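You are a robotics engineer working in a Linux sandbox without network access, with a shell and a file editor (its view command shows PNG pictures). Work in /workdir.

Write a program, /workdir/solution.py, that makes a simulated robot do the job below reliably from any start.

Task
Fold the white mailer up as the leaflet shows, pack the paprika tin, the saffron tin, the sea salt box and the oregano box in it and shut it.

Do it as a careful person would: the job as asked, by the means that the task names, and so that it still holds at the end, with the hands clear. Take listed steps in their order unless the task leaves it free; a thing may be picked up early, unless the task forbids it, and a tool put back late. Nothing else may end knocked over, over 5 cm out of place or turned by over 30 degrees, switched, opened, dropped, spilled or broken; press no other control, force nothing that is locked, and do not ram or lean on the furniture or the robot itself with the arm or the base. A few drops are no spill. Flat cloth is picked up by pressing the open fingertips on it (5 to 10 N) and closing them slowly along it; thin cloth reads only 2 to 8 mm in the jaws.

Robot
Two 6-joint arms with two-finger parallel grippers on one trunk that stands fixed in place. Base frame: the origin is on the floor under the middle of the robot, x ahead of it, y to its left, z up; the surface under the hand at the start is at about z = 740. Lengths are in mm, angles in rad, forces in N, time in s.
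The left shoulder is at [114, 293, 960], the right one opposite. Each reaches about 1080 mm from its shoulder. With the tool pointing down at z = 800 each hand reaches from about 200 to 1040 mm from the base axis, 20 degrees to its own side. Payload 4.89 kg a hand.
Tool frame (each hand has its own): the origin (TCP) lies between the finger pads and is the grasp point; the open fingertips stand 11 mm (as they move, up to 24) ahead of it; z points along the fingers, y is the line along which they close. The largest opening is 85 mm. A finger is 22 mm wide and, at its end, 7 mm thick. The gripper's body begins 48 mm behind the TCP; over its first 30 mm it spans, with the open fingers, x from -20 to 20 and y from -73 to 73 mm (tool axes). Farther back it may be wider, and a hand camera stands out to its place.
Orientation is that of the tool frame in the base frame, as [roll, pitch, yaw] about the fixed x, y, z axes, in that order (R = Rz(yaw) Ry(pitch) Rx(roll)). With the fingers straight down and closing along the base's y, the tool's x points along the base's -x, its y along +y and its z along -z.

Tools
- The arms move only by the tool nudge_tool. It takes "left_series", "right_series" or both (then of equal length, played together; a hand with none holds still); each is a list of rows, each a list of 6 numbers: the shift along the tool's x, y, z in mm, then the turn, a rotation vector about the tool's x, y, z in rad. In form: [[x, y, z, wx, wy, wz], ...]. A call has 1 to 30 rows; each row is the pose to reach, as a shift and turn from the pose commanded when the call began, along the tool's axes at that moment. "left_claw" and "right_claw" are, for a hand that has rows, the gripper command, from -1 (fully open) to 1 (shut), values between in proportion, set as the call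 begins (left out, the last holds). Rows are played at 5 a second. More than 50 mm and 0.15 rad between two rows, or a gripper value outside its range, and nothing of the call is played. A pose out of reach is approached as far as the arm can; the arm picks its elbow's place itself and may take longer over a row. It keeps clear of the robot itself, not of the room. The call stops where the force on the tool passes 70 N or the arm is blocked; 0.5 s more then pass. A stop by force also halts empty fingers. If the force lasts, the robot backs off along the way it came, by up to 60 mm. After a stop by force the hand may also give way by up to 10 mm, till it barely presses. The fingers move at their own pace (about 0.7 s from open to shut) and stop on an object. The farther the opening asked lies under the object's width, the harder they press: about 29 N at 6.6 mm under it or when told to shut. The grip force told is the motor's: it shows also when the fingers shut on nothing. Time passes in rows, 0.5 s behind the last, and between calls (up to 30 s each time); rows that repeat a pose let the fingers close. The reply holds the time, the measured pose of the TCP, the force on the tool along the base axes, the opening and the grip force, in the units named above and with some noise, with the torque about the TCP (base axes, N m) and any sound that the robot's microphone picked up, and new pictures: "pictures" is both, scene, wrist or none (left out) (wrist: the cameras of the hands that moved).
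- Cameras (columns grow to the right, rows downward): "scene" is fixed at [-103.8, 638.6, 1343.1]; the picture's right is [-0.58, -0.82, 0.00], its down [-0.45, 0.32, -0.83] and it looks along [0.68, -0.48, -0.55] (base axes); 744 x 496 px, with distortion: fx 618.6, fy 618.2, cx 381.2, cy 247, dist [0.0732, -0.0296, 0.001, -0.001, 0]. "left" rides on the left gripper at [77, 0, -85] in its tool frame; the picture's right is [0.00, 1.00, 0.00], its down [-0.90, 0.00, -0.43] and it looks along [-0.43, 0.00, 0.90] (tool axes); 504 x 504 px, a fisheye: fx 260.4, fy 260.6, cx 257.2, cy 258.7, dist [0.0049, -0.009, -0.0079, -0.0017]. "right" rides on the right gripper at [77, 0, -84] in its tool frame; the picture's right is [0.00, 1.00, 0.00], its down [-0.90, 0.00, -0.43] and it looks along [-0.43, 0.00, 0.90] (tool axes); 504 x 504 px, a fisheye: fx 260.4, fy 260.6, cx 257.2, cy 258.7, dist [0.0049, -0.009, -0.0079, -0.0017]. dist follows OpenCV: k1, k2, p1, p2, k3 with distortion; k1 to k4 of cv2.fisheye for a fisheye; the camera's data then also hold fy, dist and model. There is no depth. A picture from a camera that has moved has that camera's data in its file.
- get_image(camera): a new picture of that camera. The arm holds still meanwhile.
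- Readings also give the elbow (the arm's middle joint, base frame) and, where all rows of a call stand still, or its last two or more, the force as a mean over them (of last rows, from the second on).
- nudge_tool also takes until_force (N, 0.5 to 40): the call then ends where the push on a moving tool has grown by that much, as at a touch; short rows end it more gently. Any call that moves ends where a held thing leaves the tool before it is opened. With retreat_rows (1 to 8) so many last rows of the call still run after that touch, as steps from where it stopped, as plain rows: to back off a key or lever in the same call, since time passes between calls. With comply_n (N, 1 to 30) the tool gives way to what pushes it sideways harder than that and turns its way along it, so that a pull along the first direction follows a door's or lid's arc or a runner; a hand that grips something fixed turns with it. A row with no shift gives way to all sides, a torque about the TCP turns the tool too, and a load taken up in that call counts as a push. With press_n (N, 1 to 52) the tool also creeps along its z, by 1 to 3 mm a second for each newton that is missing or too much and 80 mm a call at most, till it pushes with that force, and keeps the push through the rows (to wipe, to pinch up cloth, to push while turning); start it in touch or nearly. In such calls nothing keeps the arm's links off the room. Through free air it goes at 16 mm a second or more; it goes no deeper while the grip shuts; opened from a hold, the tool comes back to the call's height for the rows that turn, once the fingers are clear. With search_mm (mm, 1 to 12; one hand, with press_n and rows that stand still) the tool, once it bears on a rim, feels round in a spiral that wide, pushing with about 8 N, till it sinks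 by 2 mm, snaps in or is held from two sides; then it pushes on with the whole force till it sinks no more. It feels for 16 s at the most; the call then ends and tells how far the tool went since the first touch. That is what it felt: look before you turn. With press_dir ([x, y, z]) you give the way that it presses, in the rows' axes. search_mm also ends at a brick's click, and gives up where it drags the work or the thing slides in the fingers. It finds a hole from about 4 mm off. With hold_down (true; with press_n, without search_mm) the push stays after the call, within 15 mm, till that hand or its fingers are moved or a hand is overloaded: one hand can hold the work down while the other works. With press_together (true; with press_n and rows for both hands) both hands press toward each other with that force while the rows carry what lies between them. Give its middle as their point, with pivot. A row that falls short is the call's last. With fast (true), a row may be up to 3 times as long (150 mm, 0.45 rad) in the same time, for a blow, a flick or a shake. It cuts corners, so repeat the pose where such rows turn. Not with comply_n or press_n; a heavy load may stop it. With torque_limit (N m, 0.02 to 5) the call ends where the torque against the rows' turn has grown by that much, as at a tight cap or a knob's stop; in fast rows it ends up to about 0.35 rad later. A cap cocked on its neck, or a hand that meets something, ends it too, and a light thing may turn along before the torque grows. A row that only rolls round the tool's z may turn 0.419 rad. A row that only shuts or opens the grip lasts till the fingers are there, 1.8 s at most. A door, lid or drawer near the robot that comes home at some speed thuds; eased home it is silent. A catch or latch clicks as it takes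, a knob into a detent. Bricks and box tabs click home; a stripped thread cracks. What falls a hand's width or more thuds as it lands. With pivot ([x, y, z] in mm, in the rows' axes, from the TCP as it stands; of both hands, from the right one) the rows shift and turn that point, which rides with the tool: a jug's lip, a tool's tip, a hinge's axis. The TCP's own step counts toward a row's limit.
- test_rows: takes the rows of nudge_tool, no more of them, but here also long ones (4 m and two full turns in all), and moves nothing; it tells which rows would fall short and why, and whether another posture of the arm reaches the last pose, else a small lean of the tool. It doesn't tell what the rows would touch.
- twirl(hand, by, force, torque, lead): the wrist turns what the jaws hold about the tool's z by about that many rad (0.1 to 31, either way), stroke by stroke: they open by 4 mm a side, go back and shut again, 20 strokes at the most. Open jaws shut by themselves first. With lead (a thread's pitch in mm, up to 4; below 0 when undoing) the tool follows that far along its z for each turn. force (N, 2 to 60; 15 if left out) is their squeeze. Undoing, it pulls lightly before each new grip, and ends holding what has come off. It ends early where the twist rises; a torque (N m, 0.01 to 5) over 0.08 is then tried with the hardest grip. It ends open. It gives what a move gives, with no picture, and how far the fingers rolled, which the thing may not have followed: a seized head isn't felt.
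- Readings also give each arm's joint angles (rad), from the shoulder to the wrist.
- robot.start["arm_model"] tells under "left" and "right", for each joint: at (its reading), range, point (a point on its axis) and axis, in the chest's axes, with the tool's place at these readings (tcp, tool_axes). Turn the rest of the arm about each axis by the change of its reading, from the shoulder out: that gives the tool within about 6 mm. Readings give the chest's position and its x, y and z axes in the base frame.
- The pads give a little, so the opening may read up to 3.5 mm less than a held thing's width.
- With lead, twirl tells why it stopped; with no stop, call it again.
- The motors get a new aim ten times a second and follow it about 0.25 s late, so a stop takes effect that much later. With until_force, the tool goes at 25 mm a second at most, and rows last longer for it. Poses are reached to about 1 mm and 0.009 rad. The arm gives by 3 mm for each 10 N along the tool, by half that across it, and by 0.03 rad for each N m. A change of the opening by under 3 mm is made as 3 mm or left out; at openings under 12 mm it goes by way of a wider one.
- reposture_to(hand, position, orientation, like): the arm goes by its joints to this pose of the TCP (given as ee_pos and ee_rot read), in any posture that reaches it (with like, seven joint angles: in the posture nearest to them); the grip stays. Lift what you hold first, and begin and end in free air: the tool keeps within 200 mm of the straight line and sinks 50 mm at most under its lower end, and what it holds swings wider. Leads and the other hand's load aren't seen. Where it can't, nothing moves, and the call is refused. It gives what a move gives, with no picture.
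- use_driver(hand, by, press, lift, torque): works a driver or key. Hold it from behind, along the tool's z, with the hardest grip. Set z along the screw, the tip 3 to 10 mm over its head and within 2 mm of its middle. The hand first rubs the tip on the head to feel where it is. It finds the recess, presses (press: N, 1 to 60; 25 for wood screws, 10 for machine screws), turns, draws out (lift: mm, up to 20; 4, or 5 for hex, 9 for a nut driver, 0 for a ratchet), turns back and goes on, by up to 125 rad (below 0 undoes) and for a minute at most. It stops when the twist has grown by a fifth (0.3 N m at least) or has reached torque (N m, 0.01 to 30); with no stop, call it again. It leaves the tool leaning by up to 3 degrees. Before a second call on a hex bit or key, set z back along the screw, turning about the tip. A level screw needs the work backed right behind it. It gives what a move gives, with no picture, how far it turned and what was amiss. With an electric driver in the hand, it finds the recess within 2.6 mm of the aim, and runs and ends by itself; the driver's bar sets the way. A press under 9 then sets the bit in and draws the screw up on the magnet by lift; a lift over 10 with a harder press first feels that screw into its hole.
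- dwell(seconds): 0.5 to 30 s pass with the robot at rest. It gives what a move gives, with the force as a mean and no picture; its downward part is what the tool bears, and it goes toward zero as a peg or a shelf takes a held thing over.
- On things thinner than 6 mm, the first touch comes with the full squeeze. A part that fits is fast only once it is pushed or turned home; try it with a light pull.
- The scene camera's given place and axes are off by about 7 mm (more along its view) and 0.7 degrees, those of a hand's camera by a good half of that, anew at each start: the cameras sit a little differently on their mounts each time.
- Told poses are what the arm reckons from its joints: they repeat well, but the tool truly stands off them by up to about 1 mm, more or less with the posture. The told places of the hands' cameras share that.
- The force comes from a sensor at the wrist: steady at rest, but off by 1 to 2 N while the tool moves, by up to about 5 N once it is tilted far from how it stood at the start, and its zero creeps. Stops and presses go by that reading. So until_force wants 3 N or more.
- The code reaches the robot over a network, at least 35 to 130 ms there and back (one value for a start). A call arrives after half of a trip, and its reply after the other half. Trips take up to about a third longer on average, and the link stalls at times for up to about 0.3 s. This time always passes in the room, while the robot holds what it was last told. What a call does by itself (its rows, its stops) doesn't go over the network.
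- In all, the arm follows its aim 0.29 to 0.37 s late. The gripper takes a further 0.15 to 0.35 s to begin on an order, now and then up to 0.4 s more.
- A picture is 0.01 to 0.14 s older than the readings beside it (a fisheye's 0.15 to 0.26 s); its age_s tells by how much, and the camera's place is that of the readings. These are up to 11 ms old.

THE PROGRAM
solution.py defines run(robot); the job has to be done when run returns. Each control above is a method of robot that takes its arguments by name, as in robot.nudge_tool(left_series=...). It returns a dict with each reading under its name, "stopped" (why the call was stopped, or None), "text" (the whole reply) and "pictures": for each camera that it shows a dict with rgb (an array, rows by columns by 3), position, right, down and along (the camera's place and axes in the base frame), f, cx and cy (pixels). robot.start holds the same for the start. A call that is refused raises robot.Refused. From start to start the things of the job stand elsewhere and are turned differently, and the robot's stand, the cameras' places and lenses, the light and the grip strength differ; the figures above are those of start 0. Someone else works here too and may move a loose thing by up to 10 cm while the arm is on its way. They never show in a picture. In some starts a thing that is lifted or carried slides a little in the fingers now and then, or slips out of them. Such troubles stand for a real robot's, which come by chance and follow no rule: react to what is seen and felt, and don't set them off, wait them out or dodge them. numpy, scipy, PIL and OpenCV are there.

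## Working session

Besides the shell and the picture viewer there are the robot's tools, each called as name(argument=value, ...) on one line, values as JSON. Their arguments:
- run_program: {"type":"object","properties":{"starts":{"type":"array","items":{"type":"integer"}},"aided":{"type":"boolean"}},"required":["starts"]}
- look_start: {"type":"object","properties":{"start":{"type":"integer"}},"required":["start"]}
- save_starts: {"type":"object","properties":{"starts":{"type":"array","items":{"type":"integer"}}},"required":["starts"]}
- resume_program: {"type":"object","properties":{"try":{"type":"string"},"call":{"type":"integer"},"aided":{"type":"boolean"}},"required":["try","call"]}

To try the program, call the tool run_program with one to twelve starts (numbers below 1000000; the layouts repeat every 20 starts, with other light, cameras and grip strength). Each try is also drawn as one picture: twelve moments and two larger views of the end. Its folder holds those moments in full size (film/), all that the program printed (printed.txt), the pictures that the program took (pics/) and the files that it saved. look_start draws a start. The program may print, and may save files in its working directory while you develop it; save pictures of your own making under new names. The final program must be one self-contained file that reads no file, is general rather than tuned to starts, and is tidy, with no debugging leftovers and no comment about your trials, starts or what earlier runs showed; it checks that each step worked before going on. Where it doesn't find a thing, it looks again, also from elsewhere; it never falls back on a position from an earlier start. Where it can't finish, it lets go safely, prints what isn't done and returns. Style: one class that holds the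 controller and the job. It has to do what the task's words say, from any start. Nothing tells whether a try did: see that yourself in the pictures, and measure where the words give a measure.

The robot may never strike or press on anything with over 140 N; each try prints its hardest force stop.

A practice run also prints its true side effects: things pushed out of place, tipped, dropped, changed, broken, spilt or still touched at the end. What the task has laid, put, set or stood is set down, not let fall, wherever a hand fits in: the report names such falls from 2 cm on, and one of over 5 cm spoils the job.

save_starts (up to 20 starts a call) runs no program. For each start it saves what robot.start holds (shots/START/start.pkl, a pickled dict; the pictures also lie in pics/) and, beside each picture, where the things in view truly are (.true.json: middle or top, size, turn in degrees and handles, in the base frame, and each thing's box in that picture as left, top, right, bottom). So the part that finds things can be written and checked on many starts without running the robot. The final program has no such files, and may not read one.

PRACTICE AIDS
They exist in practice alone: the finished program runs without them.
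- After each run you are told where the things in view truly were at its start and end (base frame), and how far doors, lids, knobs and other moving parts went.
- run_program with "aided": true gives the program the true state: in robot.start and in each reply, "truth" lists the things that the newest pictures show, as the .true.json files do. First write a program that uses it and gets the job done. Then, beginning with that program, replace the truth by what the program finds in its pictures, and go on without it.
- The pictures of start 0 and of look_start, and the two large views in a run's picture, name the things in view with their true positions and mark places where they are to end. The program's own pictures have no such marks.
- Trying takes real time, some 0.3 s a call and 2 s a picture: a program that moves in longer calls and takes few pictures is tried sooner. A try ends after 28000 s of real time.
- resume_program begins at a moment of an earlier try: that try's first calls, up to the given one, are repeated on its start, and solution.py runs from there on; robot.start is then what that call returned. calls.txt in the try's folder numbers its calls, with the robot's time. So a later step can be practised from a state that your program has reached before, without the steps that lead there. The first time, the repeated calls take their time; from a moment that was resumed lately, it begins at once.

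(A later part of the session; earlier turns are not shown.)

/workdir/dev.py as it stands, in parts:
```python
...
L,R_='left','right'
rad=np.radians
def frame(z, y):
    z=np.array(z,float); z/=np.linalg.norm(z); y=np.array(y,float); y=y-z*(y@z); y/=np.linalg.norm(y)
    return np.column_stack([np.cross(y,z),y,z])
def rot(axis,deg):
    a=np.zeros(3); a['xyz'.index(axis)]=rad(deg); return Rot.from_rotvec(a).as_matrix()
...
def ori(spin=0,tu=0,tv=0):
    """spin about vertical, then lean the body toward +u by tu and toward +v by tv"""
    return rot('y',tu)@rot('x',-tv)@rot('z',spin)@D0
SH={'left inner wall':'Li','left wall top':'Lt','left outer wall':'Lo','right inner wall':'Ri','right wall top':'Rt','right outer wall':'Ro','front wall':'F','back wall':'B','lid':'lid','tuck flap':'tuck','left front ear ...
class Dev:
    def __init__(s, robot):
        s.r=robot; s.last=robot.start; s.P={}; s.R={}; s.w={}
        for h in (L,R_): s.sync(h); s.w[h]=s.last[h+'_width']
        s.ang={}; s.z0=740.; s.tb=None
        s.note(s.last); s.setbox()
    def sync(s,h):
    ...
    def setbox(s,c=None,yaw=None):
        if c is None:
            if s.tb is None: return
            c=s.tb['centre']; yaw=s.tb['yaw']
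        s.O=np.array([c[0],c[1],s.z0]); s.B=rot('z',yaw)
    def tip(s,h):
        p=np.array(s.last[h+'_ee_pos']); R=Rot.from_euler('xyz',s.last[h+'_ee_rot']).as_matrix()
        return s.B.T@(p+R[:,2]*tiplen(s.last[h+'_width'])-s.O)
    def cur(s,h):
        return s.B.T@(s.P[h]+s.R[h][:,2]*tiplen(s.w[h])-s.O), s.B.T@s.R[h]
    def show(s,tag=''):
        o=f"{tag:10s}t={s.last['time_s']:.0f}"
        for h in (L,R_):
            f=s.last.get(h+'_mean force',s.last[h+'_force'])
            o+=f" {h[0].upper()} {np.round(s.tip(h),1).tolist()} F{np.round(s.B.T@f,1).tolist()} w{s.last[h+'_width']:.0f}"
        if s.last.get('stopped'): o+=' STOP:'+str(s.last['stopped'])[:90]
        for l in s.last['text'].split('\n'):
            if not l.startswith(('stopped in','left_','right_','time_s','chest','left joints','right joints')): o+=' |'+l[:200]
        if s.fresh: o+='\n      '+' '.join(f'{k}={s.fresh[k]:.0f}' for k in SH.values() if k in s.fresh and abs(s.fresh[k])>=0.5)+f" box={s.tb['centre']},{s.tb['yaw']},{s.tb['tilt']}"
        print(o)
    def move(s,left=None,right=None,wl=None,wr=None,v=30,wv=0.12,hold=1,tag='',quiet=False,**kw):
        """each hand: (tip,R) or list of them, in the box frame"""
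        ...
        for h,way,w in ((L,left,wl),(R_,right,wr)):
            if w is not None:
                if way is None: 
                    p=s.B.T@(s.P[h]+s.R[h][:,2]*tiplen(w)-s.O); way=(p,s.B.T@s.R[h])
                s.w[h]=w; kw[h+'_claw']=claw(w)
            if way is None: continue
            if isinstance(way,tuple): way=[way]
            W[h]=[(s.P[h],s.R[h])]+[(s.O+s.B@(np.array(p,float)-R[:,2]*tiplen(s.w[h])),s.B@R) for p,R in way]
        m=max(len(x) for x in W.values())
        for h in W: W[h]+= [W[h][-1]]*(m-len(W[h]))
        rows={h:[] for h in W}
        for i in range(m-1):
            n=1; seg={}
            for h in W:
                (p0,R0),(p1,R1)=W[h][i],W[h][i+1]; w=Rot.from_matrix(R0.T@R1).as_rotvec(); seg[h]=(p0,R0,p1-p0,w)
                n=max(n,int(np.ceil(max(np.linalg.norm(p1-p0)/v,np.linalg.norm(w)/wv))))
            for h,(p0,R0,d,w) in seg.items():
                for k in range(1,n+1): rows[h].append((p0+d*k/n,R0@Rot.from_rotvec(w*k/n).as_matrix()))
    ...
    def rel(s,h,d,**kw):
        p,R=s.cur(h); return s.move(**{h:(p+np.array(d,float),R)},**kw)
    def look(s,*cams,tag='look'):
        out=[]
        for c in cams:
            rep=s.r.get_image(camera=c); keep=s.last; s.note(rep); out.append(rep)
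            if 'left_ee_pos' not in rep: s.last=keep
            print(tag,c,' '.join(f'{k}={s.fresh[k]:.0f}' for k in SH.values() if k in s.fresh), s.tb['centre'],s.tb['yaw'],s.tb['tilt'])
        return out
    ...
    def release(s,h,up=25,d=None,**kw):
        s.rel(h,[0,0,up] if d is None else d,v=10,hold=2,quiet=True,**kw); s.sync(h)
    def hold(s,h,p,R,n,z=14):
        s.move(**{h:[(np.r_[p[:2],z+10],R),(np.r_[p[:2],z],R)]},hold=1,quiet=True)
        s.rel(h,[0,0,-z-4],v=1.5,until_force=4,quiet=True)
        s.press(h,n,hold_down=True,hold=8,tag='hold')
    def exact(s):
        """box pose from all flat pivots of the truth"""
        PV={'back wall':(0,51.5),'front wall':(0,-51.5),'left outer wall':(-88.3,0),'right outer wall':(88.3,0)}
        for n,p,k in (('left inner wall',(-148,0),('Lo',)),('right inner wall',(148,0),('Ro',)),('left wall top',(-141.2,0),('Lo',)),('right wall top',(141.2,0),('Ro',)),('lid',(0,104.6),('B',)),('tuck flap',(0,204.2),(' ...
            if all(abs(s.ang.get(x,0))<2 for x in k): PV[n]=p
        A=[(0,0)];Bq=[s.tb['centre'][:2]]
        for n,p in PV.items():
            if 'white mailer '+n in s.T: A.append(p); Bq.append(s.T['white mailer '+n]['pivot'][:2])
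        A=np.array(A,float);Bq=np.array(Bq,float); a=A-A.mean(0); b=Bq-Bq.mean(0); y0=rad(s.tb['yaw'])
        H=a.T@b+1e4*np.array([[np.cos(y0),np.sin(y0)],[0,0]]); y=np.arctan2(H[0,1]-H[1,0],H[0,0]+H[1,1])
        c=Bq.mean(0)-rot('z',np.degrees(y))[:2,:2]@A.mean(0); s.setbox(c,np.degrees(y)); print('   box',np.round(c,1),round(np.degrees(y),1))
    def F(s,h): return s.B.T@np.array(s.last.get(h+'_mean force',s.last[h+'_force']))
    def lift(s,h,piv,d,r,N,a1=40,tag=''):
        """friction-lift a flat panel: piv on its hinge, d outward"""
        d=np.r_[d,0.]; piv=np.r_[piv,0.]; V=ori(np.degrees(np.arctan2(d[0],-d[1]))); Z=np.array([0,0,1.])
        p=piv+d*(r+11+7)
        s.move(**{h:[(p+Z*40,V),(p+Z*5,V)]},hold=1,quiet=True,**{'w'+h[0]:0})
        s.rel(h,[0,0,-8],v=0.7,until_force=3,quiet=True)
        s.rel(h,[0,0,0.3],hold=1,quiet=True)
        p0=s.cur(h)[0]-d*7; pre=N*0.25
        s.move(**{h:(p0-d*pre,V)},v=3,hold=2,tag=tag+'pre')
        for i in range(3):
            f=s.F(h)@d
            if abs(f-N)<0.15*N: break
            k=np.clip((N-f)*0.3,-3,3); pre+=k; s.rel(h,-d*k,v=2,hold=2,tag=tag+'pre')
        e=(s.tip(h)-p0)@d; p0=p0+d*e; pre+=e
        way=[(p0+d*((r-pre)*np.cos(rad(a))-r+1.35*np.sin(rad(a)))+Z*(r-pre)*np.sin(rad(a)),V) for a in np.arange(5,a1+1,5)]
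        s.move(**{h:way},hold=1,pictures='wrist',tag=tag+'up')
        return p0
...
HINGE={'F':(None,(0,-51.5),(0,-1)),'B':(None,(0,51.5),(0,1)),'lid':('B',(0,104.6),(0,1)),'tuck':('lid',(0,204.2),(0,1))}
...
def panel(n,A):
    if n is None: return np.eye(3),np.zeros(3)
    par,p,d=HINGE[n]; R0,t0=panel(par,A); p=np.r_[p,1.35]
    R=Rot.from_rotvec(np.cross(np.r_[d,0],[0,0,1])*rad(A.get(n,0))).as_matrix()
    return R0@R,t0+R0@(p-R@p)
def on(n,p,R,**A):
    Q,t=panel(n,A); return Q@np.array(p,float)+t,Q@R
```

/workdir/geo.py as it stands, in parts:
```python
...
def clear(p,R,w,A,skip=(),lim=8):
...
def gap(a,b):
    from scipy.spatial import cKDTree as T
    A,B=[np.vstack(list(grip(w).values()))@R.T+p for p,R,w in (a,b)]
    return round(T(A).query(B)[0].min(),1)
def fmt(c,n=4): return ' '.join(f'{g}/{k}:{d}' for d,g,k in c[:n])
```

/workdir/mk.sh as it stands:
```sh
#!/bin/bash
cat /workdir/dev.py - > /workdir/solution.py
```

run_program(starts=[13], aided=true)

```text
start 13: the program ran to its end; ended at 114 s after 46 calls; force stops 0; side effects: none; picture: runs/017_start13/film.png
truly, at the start (base frame, mm): white mailer middle [554.0, 11.0, 741.0], turned -80.0 degrees; paprika tin middle [562.0, 277.0, 749.0], turned 56.0 degrees; white mailer inside top [558.0, 12.0, 743.0], turned -80.0 degrees; saffron tin middle [785.0, -158.0, 748.0], turned -69.0 degrees; sea salt box middle [536.0, -345.0, 749.0], turned -167.0 degrees; oregano box middle [537.0, 426.0, 749.0], turned -129.0 degrees; white mailer left inner wall middle [524.0, 183.0, 741.0], turned to -0.0 degrees (shut 90.0, open 0.0); white mailer left wall top middle [529.0, 154.0, 741.0], turned to -0.0 degrees (shut 90.0, open 0.0); white mailer right inner wall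 middle [585.0, -160.0, 741.0], turned to -0.0 degrees (shut 90.0, open 0.0); white mailer right wall top middle [580.0, -131.0, 741.0], turned to -0.0 degrees (shut 90.0, open 0.0); white mailer left outer wall middle [534.0, 125.0, 741.0], turned to -0.0 degrees (shut 90.0, open 0.0); white mailer left back ear middle [611.0, 130.0, 741.0], turned to 0.0 degrees (shut 90.0, open 0.0); white mailer right back ear middle [648.0, -81.0, 741.0], turned to 0.0 degrees (shut 90.0, open 0.0); white mailer right outer wall middle [574.0, -102.0, 741.0], turned to -0.0 degrees (shut 90.0, open 0.0); white mailer right lid wing middle [724.0, -56.0, 741.0], turned to 0.0 degrees (shut 90.0, open 0.0); white mailer left front ear middle [460.0, 104.0, 741.0], turned to -0.0 degrees (shut 90.0, open 0.0)
truly, at the end (base frame, mm): white mailer middle [553.0, 6.0, 741.0], turned -75.0 degrees; paprika tin middle [562.0, 277.0, 749.0], turned 56.0 degrees; white mailer inside top [557.0, 7.0, 743.0], turned -75.0 degrees; saffron tin middle [785.0, -158.0, 748.0], turned -69.0 degrees; sea salt box middle [536.0, -345.0, 749.0], turned -167.0 degrees; oregano box middle [537.0, 426.0, 749.0], turned -129.0 degrees; white mailer right lid wing middle [650.0, -68.0, 842.0], turned to 0.1 degrees (shut 90.0, open 0.0); white mailer right back ear middle [629.0, -84.0, 767.0], turned to 16.7 degrees (shut 90.0, open 0.0); white mailer right inner wall middle [597.0, -162.0, 743.0], turned to -0.0 degrees (shut 90.0, open 0.0); white mailer right wall top middle [590.0, -134.0, 742.0], turned to -0.0 degrees (shut 90.0, open 0.0); white mailer right outer wall middle [582.0, -105.0, 742.0], turned to 0.7 degrees (shut 90.0, open 0.0); white mailer right front ear middle [507.0,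 -117.0, 747.0], turned to 1.4 degrees (shut 90.0, open 0.0); white mailer left lid wing middle [601.0, 118.0, 842.0], turned to 0.0 degrees (shut 90.0, open 0.0); white mailer lid middle [625.0, 25.0, 842.0], turned to -0.1 degrees (shut 90.0, open 0.0); white mailer left inner wall middle [508.0, 174.0, 742.0], turned to -0.0 degrees (shut 90.0, open 0.0); white mailer back wall middle [608.0, 21.0, 767.0], turned to 76.7 degrees (shut 90.0, open 0.0)
truly, parts that move: white mailer left inner wall turns from 90 (shut) to 0 (open) degrees: -0 at the start, -0 to -0 on the way, -0 at the end; white mailer left wall top turns from 90 (shut) to 0 (open) degrees: -0 at the start, -0 to -0 on the way, -0 at the end; white mailer right inner wall turns from 90 (shut) to 0 (open) degrees: -0 at the start, -0 to -0 on the way, -0 at the end; white mailer right wall top turns from 90 (shut) to 0 (open) degrees: -0 at the start, -0 to -0 on the way, -0 at the end; white mailer left outer wall turns from 90 (shut) to 0 (open) degrees: -0 at the start, -0 to 0.1 on the way, 0.1 at the end; white mailer left back ear turns from 90 (shut) to 0 (open) degrees: 0 at the start, 0 to 0.1 on the way, 0.1 at the end; white mailer right back ear turns from 90 (shut) to 0 (open) degrees: 0 at the start, -10.1 to 129.9 on the way, 16.7 at the end; white mailer right outer wall turns from 90 (shut) to 0 (open) degrees: -0 at the start, -0 to 3.1 on the way, 0.7 at the end
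1.0],-80.0,0
Epre      t=57 L [0.8, 27.9, 5.5] F[-1.8, 0.2, 30.4] w0 R [143.3, 72.9, 0.2] F[2.4, 0.2, 1.1] w0
      F=13 box=[558.0, 11.0, 741.0],-80.0,0
Epre      t=58 L [0.7, 27.9, 5.5] F[-2.0, 0.2, 30.4] w0 R [143.3, 72.9, 0.2] F[6.2, -0.1, 1.3] w0
      F=13 box=[558.0, 11.0, 741.0],-80.0,0
Eup       t=61 L [0.6, 27.9, 5.5] F[-2.2, 0.4, 30.6] w0 R [130.1, 72.8, 33.7] F[6.0, 0.4, 3.6] w0
      F=13 RBe=45 box=[558.0, 11.0, 741.0],-80.0,0
E130      t=66 L [0.7, 27.9, 5.5] F[-1.8, 0.3, 30.3] w0 R [73.0, 72.2, 30.8] F[0.5, -0.2, 0.1] w0
      F=13 RBe=130 box=[558.0, 11.0, 741.0],-80.0,0
E50       t=69 L [0.7, 27.9, 5.5] F[-1.7, 0.1, 30.4] w0 R [127.2, 72.8, 28.0] F[-0.4, 0.3, 0.2] w0
      F=13 RBe=67 box=[558.0, 11.0, 741.0],-80.0,0
          t=70 L [0.7, 27.9, 5.5] F[-2.1, 0.2, 30.5] w0 R [137.6, 72.2, 77.7] F[0.2, 0.6, 0.2] w0
      F=13 RBe=67 box=[558.0, 11.0, 741.0],-80.0,0
   box [558.   11.1] -79.8
around    t=76 L [0.2, 24.3, 5.5] F[-1.7, 0.4, 30.4] w0 R [92.8, 76.2, 20.2] F[-1.7, -1.0, 0.1] w22
      F=13 RBe=67 box=[558.0, 11.0, 741.0],-80.0,0
pinch     t=78 L [0.2, 24.3, 5.5] F[-1.6, 0.3, 30.4] w0 R [92.8, 76.5, 20.8] F[-3.0, -1.3, 0.7] w3
      F=13 RBe=67 box=[558.0, 11.0, 741.0],-80.0,0
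B30       t=85 L [-199.8, -48.4, 149.7] F[1.2, 0.7, 0.3] w0 R [96.2, 64.2, 29.0] F[-1.3, -1.8, 0.7] w3
      B=27 RBe=57 box=[556.0, 10.0, 742.0],-79.0,0
B60       t=88 L [-199.9, -48.5, 149.7] F[1.2, 0.6, 0.0] w0 R [103.2, 56.1, 28.1] F[-2.7, -0.7, 5.4] w3
      B=58 RBe=29 box=[555.0, 8.0, 741.0],-78.0,0
B90       t=92 L [-199.8, -48.5, 149.7] F[1.5, 0.9, 0.3] w0 R [105.5, 52.0, 26.4] F[-1.5, -1.2, 3.5] w3
      B=89 RBe=2 box=[555.0, 8.0, 741.0],-77.0,0
B134      t=98 L [-199.8, -48.5, 149.7] F[1.2, 0.7, 0.2] w0 R [105.3, 38.0, 21.9] F[-0.8, 0.7, 4.5] w3
      F=13 B=134 RBe=-10 box=[556.0, 9.0, 742.0],-78.0,0
B90       t=100 L [-199.9, -48.4, 149.7] F[1.2, 0.7, 0.3] w0 R [105.9, 52.3, 26.0] F[-0.9, -0.6, 4.0] w3
      Ro=1 B=90 RBe=4 box=[554.0, 7.0, 744.0],-76.0,1
B134      t=107 L [-199.8, -48.5, 149.7] F[1.3, 0.7, 0.2] w0 R [105.8, 38.3, 22.1] F[-1.2, 0.5, 5.0] w3
      Ro=1 F=13 B=134 RBe=-9 box=[555.0, 8.0, 741.0],-77.0,0
B78       t=110 L [-199.9, -48.5, 149.7] F[1.5, 0.8, 0.1] w0 R [105.2, 53.0, 26.6] F[-1.8, -0.2, 4.1] w3
      Ro=3 B=79 RFe=2 RBe=17 box=[553.0, 6.0, 746.0],-75.0,3
          t=114 L [-199.7, -48.5, 149.8] F[1.1, 0.5, 0.3] w0 R [150.6, 52.5, 65.2] F[-1.7, -1.0, 0.3] w22
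      Ro=1 B=77 RFe=1 RBe=17 box=[553.0, 6.0, 741.0],-75.0,0
```

```bash
cd /workdir; head -22 runs/017_start13/printed.txt | cut -c1-220
```

```text
   box [554.3  11.1] -79.9
hold      t=10 L [0.4, 24.5, 5.7] F[-3.7, -6.4, 26.4] w0 R [0.1, -126.2, 120.4] F[0.2, 0.4, -0.4] w0
       box=[554.0, 11.0, 741.0],-80.0,0
Fpre      t=17 L [0.4, 25.1, 5.8] F[-3.2, -6.0, 30.0] w0 R [19.6, -114.7, -0.2] F[-0.1, -4.7, 1.3] w0
       box=[555.0, 11.0, 741.0],-80.0,0
Fpre      t=19 L [0.5, 26.2, 5.7] F[-2.2, -2.9, 28.4] w0 R [20.1, -113.8, 0.2] F[1.1, -8.7, 1.8] w0
       box=[556.0, 11.0, 741.0],-80.0,0
Fpre      t=20 L [0.6, 26.6, 5.7] F[-2.0, -1.8, 28.4] w0 R [20.3, -113.1, -0.0] F[0.8, -10.0, 2.3] w0
       box=[557.0, 11.0, 741.0],-80.0,0
Fpre      t=21 L [0.8, 27.3, 5.8] F[-2.0, -0.7, 28.1] w0 R [20.2, -112.7, -0.0] F[2.5, -11.2, 3.3] w0
       box=[557.0, 11.0, 741.0],-80.0,0
Fup       t=24 L [0.6, 27.9, 5.5] F[-1.8, 2.0, 29.4] w0 R [20.1, -102.4, 30.6] F[0.7, -12.0, 3.2] w0
      F=36 box=[558.0, 11.0, 741.0],-80.0,0
F134      t=34 L [0.7, 27.9, 5.5] F[-1.8, 0.1, 30.5] w0 R [20.4, -33.3, 32.8] F[-0.0, -0.0, 0.2] w0
      F=13 box=[558.0, 11.0, 741.0],-80.0,0
F90       t=36 L [0.6, 27.9, 5.5] F[-1.9, 0.1, 30.5] w0 R [20.2, -63.8, 44.0] F[0.5, 0.2, -0.1] w0
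      F=13 box=[558.0, 11.0, 741.0],-80.0,0
F134      t=42 L [0.7, 27.9, 5.5] F[-1.8, 0.2, 30.5] w0 R [20.8, -33.5, 33.2] F[-0.3, -0.1, 0.2] w0
      F=13 box=[558.0, 11.0, 741.0],-80.0,0
F60       t=44 L [0.7, 27.9, 5.5] F[-1.7, 0.1, 30.5] w0 R [20.1, -90.1, 37.1] F[0.4, 0.2, -0.2] w0
      F=13 box=[558.0, 11.0, 741.0],-80.0,0
Epre      t=57 L [0.8, 27.9, 5.5] F[-1.8, 0.2, 30.4] w0 R [143.3, 72.9, 0.2] F[2.4, 0.2, 1.1] w0
```

```bash
cd /workdir; python3 - <<'EOF'
s=open('dev.py').read()
a=s.index("    def exact(s):"); b=s.index("    def F(s,h)")
s=s[:a]+'''    def exact(s):
        """box pose from the pivots of the truth"""
        A=[(0,0)];Bq=[s.tb['centre'][:2]]
        for n,k in SH.items():
            if 'white mailer '+n not in s.T: continue
            par,p,d=HINGE[k]; p=np.array([*p,1.35])
            if k[1:] in('Fe','Be'): p[1]=78.4*(1 if k[1]=='B' else -1)
            if k[1:]=='w': p[1]=152
            if par is not None and par not in s.fresh: continue
            Q,t=panel(par,s.ang); A.append((Q@p+t)[:2]); Bq.append(s.T['white mailer '+n]['pivot'][:2])
        A=np.array(A,float);Bq=np.array(Bq,float); a=A-A.mean(0); b=Bq-Bq.mean(0); y0=rad(s.tb['yaw'])
        H=a.T@b+1e4*np.array([[np.cos(y0),np.sin(y0)],[0,0]]); y=np.arctan2(H[0,1]-H[1,0],H[0,0]+H[1,1])
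        c=Bq.mean(0)-rot('z',np.degrees(y))[:2,:2]@A.mean(0); s.setbox(c,np.degrees(y)); print('   box',np.round(c,1),round(np.degrees(y),1),len(A))
'''+s[b:]
a=s.index("    def lift("); b=s.index("HINGE={")
s=s[:a]+'''    def lift(s,h,piv,d,r,N,top,low=10,again=0,tag=''):
        """friction-lift a flat panel and fold it to top: piv on its hinge, d outward"""
        d=np.r_[d,0.]; piv=np.r_[piv,0.]; V=ori(np.degrees(np.arctan2(d[0],-d[1]))); Z=np.array([0,0,1.])
        p=piv+d*(r+11+7)
        s.move(**{h:[(p+Z*40,V),(p+Z*5,V)]},hold=1,quiet=True,**{'w'+h[0]:0})
        s.rel(h,[0,0,-8],v=0.7,until_force=3,quiet=True)
        s.rel(h,[0,0,0.3],hold=1,quiet=True); f0=s.F(h)@d
        p0=s.cur(h)[0]-d*7; pre=N*0.35
        s.move(**{h:(p0-d*pre,V)},v=3,hold=2,tag=tag+'pre')
        for i in range(3):
            f=s.F(h)@d-f0
            if abs(f-N)<0.2*N: break
            k=np.clip((N-f)*0.4,-3,3); pre+=k; s.rel(h,-d*k,v=2,hold=2,tag=tag+'pre')
        e=(s.tip(h)-p0)@d; p0=p0+d*e; pre+=e; piv=p0-d*(r+11)
        def at(a):
            c,n=np.cos(rad(a)),np.sin(rad(a))
            if a<=90:
                k=np.interp(a,[60,90],[pre,0]); z=(r-pre)*n if a<=60 else np.interp(a,[60,90],[(r-pre)*.866,r-low])
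                return (piv+d*(11+(r-k)*c+1.35*n)+Z*z,V)
            return (piv+d*(11+(r-low)*c+1.35*n)+Z*((r-low)*n-2.7*c),V)
        def go(a,b,**kw): s.move(**{h:[at(x) for x in np.linspace(a,b,int(abs(a-b)/6)+2)[1:]]},pictures='wrist',tag=f'{tag}{b}',**kw)
        go(0,55); go(55,90); go(90,top,hold=20 if again else 2)
        for i in range(again): go(top,95,quiet=True); go(95,top,hold=20)
        go(top,max(60,0.58*top-20),quiet=True); s.rel(h,d*8+Z*50,pictures='wrist',tag=tag+'free')
    def ear(s,h,n,top=150):
        sg=1 if n[0]=='R' else -1; W=n[1]; sv=1 if W=='B' else -1; A0=s.ang[W]
        def at(e,gap=0):
            R=ori(0,sg*np.interp(e,[0,150],[45,25]),0); P,Q=on(n,[sg*121,sv*75,0],np.eye(3),**{W:A0 if e<90 else A0,n:e}); m=-Q[:,2]
            return (P+m*(gap+11*abs(m@R[:,0])+7*abs(m@R[:,1])),R)
        p,R=at(0,14)
        s.move(**{h:[(p+[sg*45,0,60],R),(p+[sg*25,0,0],R),(p,R)]},quiet=True,**{'w'+h[0]:0})
        s.move(**{h:[at(e) for e in np.arange(0,top+1,10)]},hold=2,pictures='wrist',tag=n)
        s.move(**{h:[at(e) for e in np.arange(top-10,59,-10)]+[(at(60)[0]+[sg*35,0,50],at(60)[1])]},pictures='wrist',tag=n+'free')
'''+s[b:]
open('dev.py','w').write(s)
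EOF
python3 - <<'EOF'
import sys; sys.path.insert(0,'/workdir')
from geo import *
for n in ('RBe','RFe'):
    sg=1; W=n[1]; sv=1 if W=='B' else -1; A0=77
    def at(e,gap=0):
        R=ori(0,sg*np.interp(e,[0,150],[45,25]),0); P,Q=on(n,[sg*121,sv*75,0],np.eye(3),**{W:A0,n:e}); m=-Q[:,2]
        return (P+m*(gap+11*abs(m@R[:,0])+7*abs(m@R[:,1])),R)
    for e,g in ((0,14),(0,0),(30,0),(60,0),(90,0),(120,0),(150,0)):
        A=dict(B=77,F=77,RBe=82); A[n]=e; p,R=at(e,g); print(n,e,np.round(p),fmt(clear(p,R,0,A,lim=12)), gap((p,R,0),(np.array([-30,-5,6.]),ori(-90,-20,0),0)))
print(fmt(clear(np.array([-30,-5,6.]),ori(-90,-20,0),0,dict(B=86,F=86),lim=12)))
print(fmt(clear(np.array([-30,-10,6.]),ori(0,-20,0),0,dict(B=86,F=86,Lo=90,Lt=90,Li=90,LFe=90,LBe=90),lim=12)))
print(fmt(clear(np.array([-20,-10,6.]),ori(0,-15,0),0,dict(B=86,F=86,Lo=90,Lt=90,Li=90,LFe=90,LBe=90),lim=12)))
EOF
```

```text
RBe 0 [121.  83.  18.] pad+/RBe:10.3 152.3
RBe 0 [121.  70.  21.] pad+/RBe:-1.3 pad-/RBe:-1.3 147.3
RBe 30 [123.  51.  26.] pad+/RBe:-1.1 pad-/RBe:3.5 143.2
RBe 60 [113.  32.  30.] pad+/RBe:-0.8 pad-/RBe:5.3 126.6
RBe 90 [92. 22. 32.] pad+/RBe:-1.2 blk/Rw:2.2 pad-/RBe:5.9 99.8
RBe 120 [77. 21. 33.] pad+/RBe:-0.8 blk/Rw:1.1 pad-/RBe:4.9 78.5
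RBe 150 [60. 28. 31.] blk/Rw:-1.3 pad+/RBe:-0.0 blk/lid:0.9 pad-/RBe:2.6 55.5
RFe 0 [121. -83.  18.] pad+/RFe:10.3 148.5
RFe 0 [121. -70.  21.] pad+/RFe:-1.3 pad-/RFe:-1.3 144.3
RFe 30 [123. -51.  26.] pad+/RFe:-1.1 pad-/RFe:3.5 142.0
RFe 60 [113. -32.  30.] pad+/RFe:-0.8 pad-/RFe:5.3 126.6
RFe 90 [ 92. -22.  32.] pad+/RFe:-1.2 pad-/RFe:5.9 99.7
RFe 120 [ 77. -21.  33.] pad+/RFe:-0.8 pad-/RFe:4.9 78.5
RFe 150 [ 60. -28.  31.] pad+/RFe:-0.0 pad-/RFe:2.6 55.5
cpl+/lid:-1.1 pad+/None:-0.5 pad-/None:-0.5 cpl+/Lw:0.8
cpl+/Lo:-1.1 cpl+/Lt:-1.1 cpl+/Li:-0.7 cpl+/LFe:-0.6
pad+/None:1.5 cpl+/Lt:1.8 cpl+/Li:3.1 pad-/None:3.3
```

```bash
cd /workdir; python3 - <<'EOF'
s=open('dev.py').read()
s=s.replace("R=ori(0,sg*np.interp(e,[0,150],[45,25]),0); P,Q=on(n,[sg*121,sv*75,0]","R=ori(0,sg*np.interp(e,[0,150],[45,25]),np.interp(e,[20,110],[0,-18*(sv>0)])); P,Q=on(n,[sg*121,sv*73,0]")
b=s.index("HINGE={")
s=s[:b]+'''    def crank(s):
        g=rad(40); z=-np.array([np.cos(g),np.sin(g),0]); R=frame(z,[0,0,1]); tip=np.array([106,76,1.35])
        s.move(right=on('RBe',tip-z*50,R,RBe=67),wr=22,quiet=True)
        s.move(right=on('RBe',tip,R,RBe=67),v=12,quiet=True)
        s.move(right=on('RBe',tip,R,RBe=67),wr=0,hold=5,tag='pinch')
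        s.release(L,40); s.move(left=([-200,-50,150],ori(0,-20,0)),quiet=True)
        e=lambda B: np.interp(B,[0,20,90,135],[67,67,0,-12])
        def go(a,b,**kw): s.move(right=[on('RBe',tip,R,B=B,RBe=e(B)) for B in np.linspace(a,b,int(abs(a-b)/6)+2)[1:]],pictures='wrist',tag=f'B{b}',**kw)
        go(0,134,hold=20); go(134,95,quiet=True); go(95,134,hold=20); go(134,82)
        s.move(right=on('RBe',tip,R,B=82,RBe=e(82)),wr=22,hold=4,quiet=True)
        s.move(right=on('RBe',tip-z*60,R,B=82,RBe=e(82)),pictures='both')
    def jaw(s,sg,u,z,lam,w):
        return (np.array([sg*(u-w/2*np.cos(rad(lam))),0,z+w/2*np.sin(rad(lam))]),ori(0,sg*lam,0))
    def side(s,h,sg):
        W='w'+h[0]; J=lambda *a: s.jaw(sg,*a); d=np.array([sg,0,0.])
        p,R=J(160,2.2,12,85)
        s.move(**{h:[(p+[0,0,100],R)],W:85},quiet=True)
        s.move(**{h:[(p+[0,0,10],R),(p,R)]},v=12,pictures='wrist',tag='down'); f0=s.F(h)@d
        pre=3; s.move(**{h:J(147.4-pre,2.2,12,85)},v=4,hold=2,tag='pre')
        for i in range(3):
            f=s.F(h)@d-f0
            if abs(f-9)<2: break
            k=np.clip((9-f)*0.4,-3,3); pre+=k; s.rel(h,-d*k,v=2,hold=2,tag='pre')
        def at(o,w=85):
            lam=np.interp(o,[0,30,79],[12,15,48]); r=np.interp(o,[40,85],[59.1-pre,45]); k=np.interp(o,[40,65],[.85,-1.35]); c,n=np.cos(rad(o)),np.sin(rad(o))
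            if o<=40: K=np.array([88.3+(r+.6)*c-3.3*n,1.35+(r+.6)*n+3.3*c])-2.5*np.array([np.sin(rad(lam)),np.cos(rad(lam))])
            else: K=np.array([88.3+r*c-k*n,1.35+r*n+k*c])
            return J(*K,lam,w)
        for a,b in ((0,20),(20,45),(45,79)):
            s.move(**{h:[at(o) for o in np.linspace(a,b,7)[1:]]},pictures='wrist',tag=f'o{b}')
        s.move(**{h:J(90.5,46,48,60),W:60},hold=3,pictures='wrist',tag='w60')
        s.move(**{h:J(96,42,48,60)},quiet=True)
        s.move(**{h:J(90.5,46,48,44),W:44},hold=3,pictures='wrist',tag='w44')
        s.move(**{h:[J(90,44,30,44),J(90,36,18,44)]},v=6,pictures='wrist',tag='roll1')
        s.move(**{h:[J(90,24,3,44)]},v=6,pictures='both',tag='roll2')
        w0=44
        for w in (34,25,18,13,9):
            s.move(**{h:J(90+(w0-w)/2,24,0,w0)},quiet=True,hold=0)
            s.move(**{h:J(90,24,0,w),W:w},hold=3,pictures='wrist',tag=f'w{w}'); w0=w
        s.move(**{h:J(93,24,0,16),W:16},hold=3,pictures='wrist',tag='open')
        s.rel(h,[0,0,70],pictures='both')
'''+s[b:]
open('dev.py','w').write(s)
EOF
./mk.sh <<'EOF'
def run(robot):
    s=Dev(robot); s.exact()
    s.move(left=([-30,-10,60],ori(0,-20,0)),right=([0,-125,120],ori(0)),wl=0,wr=0,quiet=True)
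    s.hold(L,[0,22],ori(0,-20,5),32)
    s.lift(R_,(15,-51.5),(0,-1),53.2,11,134,again=1,tag='F')
    s.exact()
    s.move(right=([150,72,100],ori(90)),quiet=True)
    s.lift(R_,(85,72),(1,0),47.6,6,130,tag='E')
    s.exact(); s.crank(); s.exact()
    s.move(left=([-50,-10,90],ori(0,-25,0)),quiet=True)
    s.hold(L,[-25,-5],ori(0,-25,0),30)
    s.ear(R_,'RBe'); s.ear(R_,'RFe')
    s.move(right=([220,0,100],ori(90)),pictures='both'); s.exact()
    s.lift(R_,(144.6,0),(1,0),57.7,9,155,tag='I')
    s.look('scene','left')
EOF
```

```text
(no output)
```

run_program(starts=[13], aided=true)

```text
start 13: the program ran to its end; ended at 163 s after 63 calls; force stops 2, the hardest at 70 N; side effects: kit box is still touched; picture: runs/018_start13/film.png
truly, at the start (base frame, mm): white mailer middle [554.0, 11.0, 741.0], turned -80.0 degrees; paprika tin middle [562.0, 277.0, 749.0], turned 56.0 degrees; white mailer inside top [558.0, 12.0, 743.0], turned -80.0 degrees; saffron tin middle [785.0, -158.0, 748.0], turned -69.0 degrees; sea salt box middle [536.0, -345.0, 749.0], turned -167.0 degrees; oregano box middle [537.0, 426.0, 749.0], turned -129.0 degrees; white mailer left inner wall middle [524.0, 183.0, 741.0], turned to -0.0 degrees (shut 90.0, open 0.0); white mailer left wall top middle [529.0, 154.0, 741.0], turned to -0.0 degrees (shut 90.0, open 0.0); white mailer right inner wall middle [585.0, -160.0, 741.0], turned to -0.0 degrees (shut 90.0, open 0.0); white mailer right wall top middle [580.0, -131.0, 741.0], turned to -0.0 degrees (shut 90.0, open 0.0); white mailer left outer wall middle [534.0, 125.0, 741.0], turned to -0.0 degrees (shut 90.0, open 0.0); white mailer left back ear middle [611.0, 130.0, 741.0], turned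 to 0.0 degrees (shut 90.0, open 0.0); white mailer right back ear middle [648.0, -81.0, 741.0], turned to 0.0 degrees (shut 90.0, open 0.0); white mailer right outer wall middle [574.0, -102.0, 741.0], turned to -0.0 degrees (shut 90.0, open 0.0); white mailer right lid wing middle [724.0, -56.0, 741.0], turned to 0.0 degrees (shut 90.0, open 0.0); white mailer left front ear middle [460.0, 104.0, 741.0], turned to -0.0 degrees (shut 90.0, open 0.0)
truly, at the end (base frame, mm): white mailer middle [557.0, 21.0, 741.0], turned -77.0 degrees; paprika tin middle [562.0, 277.0, 749.0], turned 56.0 degrees; white mailer inside top [561.0, 22.0, 743.0], turned -77.0 degrees; saffron tin middle [785.0, -158.0, 748.0], turned -69.0 degrees; sea salt box middle [536.0, -345.0, 749.0], turned -167.0 degrees; oregano box middle [537.0, 426.0, 749.0], turned -129.0 degrees; white mailer back wall middle [616.0, 35.0, 766.0], turned to 68.6 degrees (shut 90.0, open 0.0); white mailer front wall middle [481.0, 4.0, 742.0], turned to 0.0 degrees (shut 90.0, open 0.0); white mailer left outer wall middle [531.0, 133.0, 742.0], turned to 0.1 degrees (shut 90.0, open 0.0); white mailer left back ear middle [592.0, 139.0, 765.0], turned to 0.0 degrees (shut 90.0, open 0.0); white mailer left front ear middle [458.0, 109.0, 742.0], turned to 0.0 degrees (shut 90.0, open 0.0); white mailer right inner wall middle [596.0, -148.0, 742.0], turned to -0.0 degrees (shut 90.0, open 0.0); white mailer lid middle [644.0, 41.0, 837.0], turned to -0.1 degrees (shut 90.0, open 0.0); white mailer right back ear middle [616.0, -57.0, 773.0], turned to 77.9 degrees (shut 90.0, open 0.0); white mailer left wall top middle [524.0, 162.0, 742.0], turned to -0.0 degrees (shut 90.0, open 0.0); white mailer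 right wall top middle [589.0, -120.0, 742.0], turned to -0.0 degrees (shut 90.0, open 0.0)
truly, parts that move: white mailer left inner wall turns from 90 (shut) to 0 (open) degrees: -0 at the start, -0 to -0 on the way, -0 at the end; white mailer left wall top turns from 90 (shut) to 0 (open) degrees: -0 at the start, -0 to -0 on the way, -0 at the end; white mailer right inner wall turns from 90 (shut) to 0 (open) degrees: -0 at the start, -0 to -0 on the way, -0 at the end; white mailer right wall top turns from 90 (shut) to 0 (open) degrees: -0 at the start, -0 to -0 on the way, -0 at the end; white mailer left outer wall turns from 90 (shut) to 0 (open) degrees: -0 at the start, -0 to 0.1 on the way, 0.1 at the end; white mailer left back ear turns from 90 (shut) to 0 (open) degrees: 0 at the start, 0 to 0.1 on the way, 0 at the end; white mailer right back ear turns from 90 (shut) to 0 (open) degrees: 0 at the start, -10.4 to 144.6 on the way, 77.9 at the end; white mailer right outer wall turns from 90 (shut) to 0 (open) degrees: -0 at the start, -0 to 2.2 on the way, 0 at the end
8] F[-0.7, -4.2, 31.1] w0 R [148.4, 33.0, 77.2] F[-2.0, -0.4, 0.1] w0
      Ro=1 F=1 B=69 RBe=78 box=[557.0, 8.0, 741.0],-76.0,0
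RFe       t=129 L [-25.3, -4.5, 4.2] F[2.0, 0.6, 2.6] w0 R [139.5, -70.3, 3.4] F[0.2, -1.8, 4.3] w0 STOP:stopped in row 3 (right hand): the force on the tool passed its limit at 70 N (the reading |stops so far: 2, the hardest at 70 N
      Ro=1 F=1 B=69 RFe=1 box=[557.0, 8.0, 741.0],-76.0,0
RFefree   t=132 L [-25.1, -4.4, 4.3] F[1.1, 0.3, 1.8] w0 R [145.4, -72.6, 78.3] F[-1.7, -0.7, -0.2] w0 |stops so far: 2, the hardest at 70 N
      B=69 box=[558.0, 10.0, 741.0],-77.0,0
          t=136 L [-25.1, -4.4, 4.3] F[1.2, 0.4, 1.5] w0 R [220.2, 0.2, 100.3] F[0.2, -0.3, 0.1] w0 |stops so far: 2, the hardest at 70 N
      B=69 RBe=78 box=[558.0, 10.0, 741.0],-77.0,0
   box [558.3  10.1] -76.8 10
Ipre      t=145 L [-23.7, -7.3, 4.4] F[1.4, 0.5, 0.7] w0 R [210.1, 0.6, 0.1] F[1.1, 0.6, 0.3] w0 |stops so far: 2, the hardest at 70 N
      B=69 box=[558.0, 13.0, 741.0],-77.0,0
Ipre      t=146 L [-23.7, -7.3, 4.4] F[1.4, 0.5, 0.7] w0 R [207.4, -0.1, -0.1] F[0.8, 0.5, 0.2] w0 |stops so far: 2, the hardest at 70 N
      B=69 box=[557.0, 16.0, 741.0],-77.0,0
Ipre      t=148 L [-23.7, -7.3, 4.4] F[1.4, 0.5, 0.7] w0 R [203.8, -0.0, 0.1] F[0.6, 0.2, 0.1] w0 |stops so far: 2, the hardest at 70 N
      B=69 box=[557.0, 19.0, 741.0],-77.0,0
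Ipre      t=149 L [-23.7, -7.3, 4.4] F[1.4, 0.5, 0.6] w0 R [201.6, 0.4, 0.2] F[0.5, 0.5, 0.4] w0 |stops so far: 2, the hardest at 70 N
      B=69 RBe=78 box=[557.0, 21.0, 741.0],-77.0,0
I55       t=152 L [-23.7, -7.2, 4.4] F[1.5, 0.5, 0.7] w0 R [177.9, 0.1, 46.8] F[0.5, -0.1, -0.3] w0 |stops so far: 2, the hardest at 70 N
      B=69 RBe=78 box=[557.0, 21.0, 741.0],-77.0,0
I90       t=154 L [-23.7, -7.3, 4.4] F[1.6, 0.6, 0.8] w0 R [145.6, 0.9, 48.0] F[0.0, 0.1, -0.1] w0 |stops so far: 2, the hardest at 70 N
      B=69 RBe=78 box=[557.0, 21.0, 741.0],-77.0,0
I155      t=157 L [-23.7, -7.2, 4.4] F[1.6, 0.5, 0.6] w0 R [101.2, 1.2, 22.6] F[0.1, 0.2, 0.3] w0 |stops so far: 2, the hardest at 70 N
      B=69 RBe=78 box=[557.0, 21.0, 741.0],-77.0,0
Ifree     t=162 L [-23.6, -7.4, 4.4] F[1.1, 0.4, 0.7] w0 R [173.3, 0.5, 99.5] F[-0.6, -0.4, -0.1] w0 |stops so far: 2, the hardest at 70 N
      B=69 RBe=78 box=[557.0, 21.0, 741.0],-77.0,0
look scene Lt=-0 Lo=0 Ri=-0 Rt=-0 F=0 B=69 lid=-0 LFe=0 LBe=0 RBe=78 [557.0, 21.0, 741.0] -77.0 0
look left Lt=-0 Lo=0 Ri=-0 Rt=-0 F=0 B=69 lid=-0 LFe=0 LBe=0 RBe=78 [557.0, 21.0, 741.0] -77.0 0
```

```bash
cd /workdir; head -42 runs/018_start13/printed.txt | cut -c1-170
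```

```text
   box [554.3  11.1] -79.9 7
hold      t=10 L [-0.0, 21.7, 3.1] F[-2.6, -6.6, 27.3] w0 R [-0.0, -125.9, 120.7] F[-0.3, 0.3, 0.2] w0
       box=[554.0, 11.0, 741.0],-80.0,0
Fpre      t=18 L [0.1, 22.1, 3.1] F[-2.0, -6.3, 30.9] w0 R [15.4, -115.1, 0.3] F[-0.1, -4.6, 2.3] w0
       box=[555.0, 11.0, 741.0],-80.0,0
Fpre      t=19 L [0.3, 23.0, 3.1] F[-2.4, -4.0, 31.0] w0 R [15.4, -114.2, -0.2] F[0.0, -9.0, 4.0] w0
       box=[556.0, 11.0, 741.0],-80.0,0
F55       t=22 L [0.3, 23.6, 3.2] F[-2.8, -2.6, 31.9] w0 R [15.5, -90.7, 40.7] F[-0.3, -0.1, 0.4] w0
       box=[556.0, 11.0, 741.0],-80.0,0
F90       t=24 L [0.3, 23.9, 3.6] F[-1.1, 3.0, 31.6] w0 R [14.3, -64.9, 43.6] F[-0.8, -13.0, 3.3] w0
       box=[556.0, 11.0, 741.0],-80.0,0
F134      t=30 L [-0.1, 30.7, 3.9] F[-0.0, 28.7, 31.1] w0 R [13.3, -39.8, 33.9] F[-0.5, -34.3, 5.8] w0
       box=[562.0, 12.0, 741.0],-80.0,0
F134      t=38 L [0.0, 30.0, 3.7] F[-0.3, 29.5, 32.0] w0 R [14.1, -39.7, 32.6] F[0.3, -33.6, 4.5] w0
       box=[562.0, 12.0, 741.0],-80.0,0
Ffree     t=43 L [0.1, 28.9, 2.9] F[-0.8, 9.9, 32.2] w0 R [15.0, -95.1, 92.9] F[-0.5, -0.1, -0.9] w0
       box=[561.0, 12.0, 741.0],-80.0,0
   box [561.3  11.9] -79.9 11
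Epre      t=54 L [-0.4, 21.6, 2.9] F[-0.9, 8.3, 32.3] w0 R [143.0, 72.4, 0.4] F[5.1, -0.3, 0.0] w0
      RBe=0 box=[561.0, 12.0, 741.0],-80.0,0
E55       t=57 L [-0.4, 21.5, 2.9] F[-0.9, 8.0, 32.3] w0 R [123.9, 72.2, 38.8] F[3.6, -0.3, 4.1] w0
      RBe=54 box=[561.0, 12.0, 741.0],-80.0,0
E90       t=59 L [-0.4, 21.4, 2.9] F[-1.1, 7.6, 32.3] w0 R [96.9, 72.3, 37.5] F[1.2, 0.3, -0.2] w0
      RBe=90 box=[560.0, 12.0, 741.0],-80.0,0
E130      t=61 L [-0.5, 21.3, 2.9] F[-0.9, 7.7, 32.4] w0 R [72.1, 72.2, 31.1] F[1.2, -0.3, 0.6] w0
      RBe=130 box=[560.0, 12.0, 741.0],-80.0,0
Efree     t=66 L [-0.4, 21.1, 2.9] F[-1.2, 7.0, 32.8] w0 R [126.6, 72.1, 89.5] F[0.7, 0.3, -0.2] w0
      RBe=68 box=[560.0, 12.0, 741.0],-80.0,0
   box [560.4  11.9] -79.9 11
pinch     t=73 L [0.2, 21.7, 3.1] F[-0.8, 6.8, 32.6] w0 R [93.1, 75.8, 21.0] F[-1.1, -1.7, 0.9] w3
      RBe=67 box=[560.0, 12.0, 741.0],-80.0,0
B134      t=90 L [-200.4, -50.3, 149.4] F[1.0, 0.7, 0.2] w0 R [105.0, 37.3, 21.9] F[-1.1, 0.9, 4.0] w3
      F=1 B=134 RBe=-10 box=[558.0, 11.0, 741.0],-78.0,0
B134      t=98 L [-200.4, -50.3, 149.4] F[1.0, 0.7, 0.2] w0 R [105.3, 37.6, 22.0] F[-1.2, -0.7, 4.3] w3
      Ro=1 F=1 B=133 RFe=1 RBe=-10 box=[558.0, 10.0, 741.0],-78.0,0
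B82       t=101 L [-200.4, -50.3, 149.4] F[1.1, 0.8, 0.4] w0 R [105.5, 52.4, 26.2] F[-1.8, -0.7, 2.8] w3
      Ro=2 B=82 RFe=2 RBe=12 box=[556.0, 8.0, 745.0],-76.0,2
          t=104 L [-200.3, -50.2, 149.4] F[0.9, 0.5, 0.3] w0 R [150.6, 51.7, 64.5] F[-2.0, -0.8, 0.1] w22
      Ro=1 B=76 RFe=1 RBe=12 box=[556.0, 8.0, 741.0],-76.0,0
   box [556.1   8.3] -76.0 9
hold      t=113 L [-25.4, -5.2, 2.8] F[-1.5, -4.0, 25.8] w0 R [151.3, 46.1, 65.0] F[-1.9, -1.1, 0.1] w22
      Ro=1 F=1 B=76 RBe=12 box=[556.0, 8.0, 741.0],-76.0,0
```

```bash
cd /workdir; sed -n 43,50p runs/018_start13/printed.txt | cut -c1-270
```

```text
RBe       t=122 L [-25.3, -4.9, 2.8] F[-1.3, -4.2, 31.3] w0 R [59.5, 30.2, 28.2] F[0.0, -0.6, 0.4] w0
      Ro=1 F=1 B=70 RBe=145 box=[557.0, 8.0, 741.0],-76.0,0
RBefree   t=126 L [-25.2, -4.7, 2.8] F[-0.7, -4.2, 31.1] w0 R [148.4, 33.0, 77.2] F[-2.0, -0.4, 0.1] w0
      Ro=1 F=1 B=69 RBe=78 box=[557.0, 8.0, 741.0],-76.0,0
RFe       t=129 L [-25.3, -4.5, 4.2] F[2.0, 0.6, 2.6] w0 R [139.5, -70.3, 3.4] F[0.2, -1.8, 4.3] w0 STOP:stopped in row 3 (right hand): the force on the tool passed its limit at 70 N (the reading |stops so far: 2, the hardest at 70 N
      Ro=1 F=1 B=69 RFe=1 box=[557.0, 8.0, 741.0],-76.0,0
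RFefree   t=132 L [-25.1, -4.4, 4.3] F[1.1, 0.3, 1.8] w0 R [145.4, -72.6, 78.3] F[-1.7, -0.7, -0.2] w0 |stops so far: 2, the hardest at 70 N
      B=69 box=[558.0, 10.0, 741.0],-77.0,0
```

```bash
cd /workdir; python3 - <<'EOF'
s=open('dev.py').read()
a=s.index("    def lift("); b=s.index("    def crank(")
s=s[:a]+'''    def lift(s,h,piv,d,r,N,top,low=11,again=0,tag=''):
        """friction-lift a flat panel and fold it to top: piv on its hinge, d outward"""
        d=np.r_[d,0.]; piv=np.r_[piv,0.]; V=ori(np.degrees(np.arctan2(d[0],-d[1]))); Z=np.array([0,0,1.])
        p=piv+d*(r+11+6)
        s.move(**{h:[(p+Z*40,V),(p+Z*5,V)]},hold=2,quiet=True,**{'w'+h[0]:0}); f0=s.F(h)
        s.rel(h,[0,0,-8],v=0.7,until_force=3,quiet=True)
        p0=s.cur(h)[0]-d*6+Z*0.6; pre=N*0.3
        s.move(**{h:[(p0+d*5,V),(p0-d*pre,V)]},v=3,hold=2,tag=tag+'pre')
        for i in range(4):
            f=s.F(h)-f0
            if abs(f@d-N)<0.15*N and f[2]<1.5: break
            k=np.clip((N-f@d)*0.35,-3,3); up=max(0,f[2]-.5)*.2; pre+=k; s.rel(h,-d*k+Z*up,v=2,hold=2,tag=tag+'pre')
        e=(s.tip(h)-p0)@d; p0=p0+d*e; pre+=e; piv=p0-d*(r+11)
        def at(a,pre,low):
            c,n=np.cos(rad(a)),np.sin(rad(a))
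            if a<=90: return (piv+d*(11+(r-pre)*c+1.35*n)+Z*max(0,(r-pre)*n-low),V)
            return (piv+d*(11+(r-low)*c+1.35*n)+Z*((r-low)*n-2.7*c),V)
        def go(a,b,f,**kw): s.move(**{h:[f(x) for x in np.linspace(a,b,int(abs(a-b)/6)+2)[1:]]},pictures='wrist',tag=f'{tag}{b:.0f}',**kw)
        go(0,50,lambda a:at(a,pre,0),hold=2)
        s.move(**{h:[(p0+d*4+Z*30,V),(p0+d*4+Z*3,V)]},hold=0,quiet=True)
        f=lambda a:at(a,np.interp(a,[50,85],[2,0]),low)
        go(12,90,f); go(90,top,f,hold=20 if again else 2)
        for i in range(again): go(top,95,f,quiet=True); go(95,top,f,hold=20)
        go(top,max(60,0.58*top-20),f,quiet=True); s.rel(h,d*8+Z*50,pictures='wrist',tag=tag+'free')
    def ear(s,h,n,top=140):
        sg=1 if n[0]=='R' else -1; W=n[1]; sv=1 if W=='B' else -1; A0=s.ang[W]
        def at(e,gap=0):
            R=ori(0,sg*np.interp(e,[0,150],[45,25]),np.interp(e,[20,110],[0,-18*(sv>0)]))
            P,Q=on(n,[sg*np.interp(e,[0,80,140],[119,111,125]),sv*np.interp(e,[0,80],[71,67]),0],np.eye(3),**{W:np.interp(e,[0,60],[A0,86]),n:e}); m=-Q[:,2]
            return (P+m*(gap+11*abs(m@R[:,0])+7*abs(m@R[:,1])),R)
        p,R=at(0,14)
        s.move(**{h:[(p+[sg*45,0,60],R),(p+[sg*25,0,0],R),(p,R)]},quiet=True,**{'w'+h[0]:0})
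        s.move(**{h:[at(e) for e in np.arange(0,top+1,10)]},hold=8,pictures='wrist',tag=n)
        s.move(**{h:[at(e,min(8,top-e)) for e in np.arange(top-10,69,-10)]+[(at(70,8)[0]+[sg*35,0,50],at(70)[1])]},pictures='wrist',tag=n+'free')
'''+s[b:]
s=s.replace("""        for h in (L,R_):
            f=s.last.get(h+'_mean force',s.last[h+'_force'])
            o+=f" {h[0].upper()} {np.round(s.tip(h),1).tolist()} F{np.round(s.B.T@f,1).tolist()} w{s.last[h+'_width']:.0f}\"""","""        for h in (L,R_):
            f=s.last.get(h+'_mean force',s.last[h+'_force']); j=lambda x:','.join(f'{k:.1f}' for k in x)
            if h in s.moved: o+=f" {h[0].upper()} {j(s.tip(h))} F {j(s.B.T@f)} w{s.last[h+'_width']:.0f}"
            elif np.linalg.norm(f)>4: o+=f" ({h[0]} {','.join(f'{k:.0f}' for k in s.B.T@f)})\"""")
s=s.replace("        m=max(len(x) for x in W.values())\n","        m=max(len(x) for x in W.values()); s.moved=list(W)\n")
s=s.replace("'left joints','right joints'))","'left joints','right joints','stops so far'))")
s=s.replace("""o+='\\n      '+' '.join(""","""o+=' | '+' '.join(""").replace("""+f" box={s.tb['centre']},{s.tb['yaw']},{s.tb['tilt']}\"""","""+" box=%d,%d,%d,%d"%(*s.tb['centre'][:2],s.tb['yaw'],s.tb['tilt'])""")
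s=s.replace("""o=f"{tag:10s}t={s.last['time_s']:.0f}\"""","""o=f"{tag:7s}\"""")
open('dev.py','w').write(s)
EOF
python3 - <<'EOF'
import sys; sys.path.insert(0,'/workdir')
from geo import *
for hp,R in (((-5,12),ori(0,-20,20)),((-5,12),ori(0,-25,15)),((0,15),ori(0,-15,20))):
    print(gap((np.r_[hp,6.],R,0),(np.array([12,-33,33.]),ori(0),0)), fmt(clear(np.r_[hp,6.],R,0,dict(F=134),lim=12)))
EOF
./mk.sh <<'EOF'
def run(robot):
    s=Dev(robot); s.exact()
    s.move(left=([-30,-10,60],ori(0,-20,0)),right=([0,-125,120],ori(0)),wl=0,wr=0,quiet=True)
    s.hold(L,[-5,14],ori(0,-20,20),35)
    s.lift(R_,(12,-51.5),(0,-1),53.2,13,135,again=1,tag='F')
    s.exact()
    s.move(right=([150,72,100],ori(90)),quiet=True)
    s.lift(R_,(85,72),(1,0),47.6,6,130,tag='E')
    s.exact(); s.crank(); s.exact()
    s.move(left=([-50,-10,90],ori(0,-25,0)),quiet=True)
    s.hold(L,[-25,-5],ori(0,-25,0),30)
    s.ear(R_,'RBe'); s.ear(R_,'RFe')
    s.move(right=([220,0,100],ori(90)),pictures='both'); s.exact()
    s.lift(R_,(144.6,0),(1,0),57.7,9,155,tag='I')
    s.look('scene','left')
EOF
```

```text
1.0 pad+/None:-1.3 pad-/None:-0.2 pad+/table:0.1 pad-/table:2.5
0.7 pad+/None:-1.3 pad+/table:0.5 pad-/None:0.7 pad-/table:3.4
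0.9 pad+/None:-1.2 pad-/None:-0.3 pad+/table:0.6 pad-/table:2.4
```

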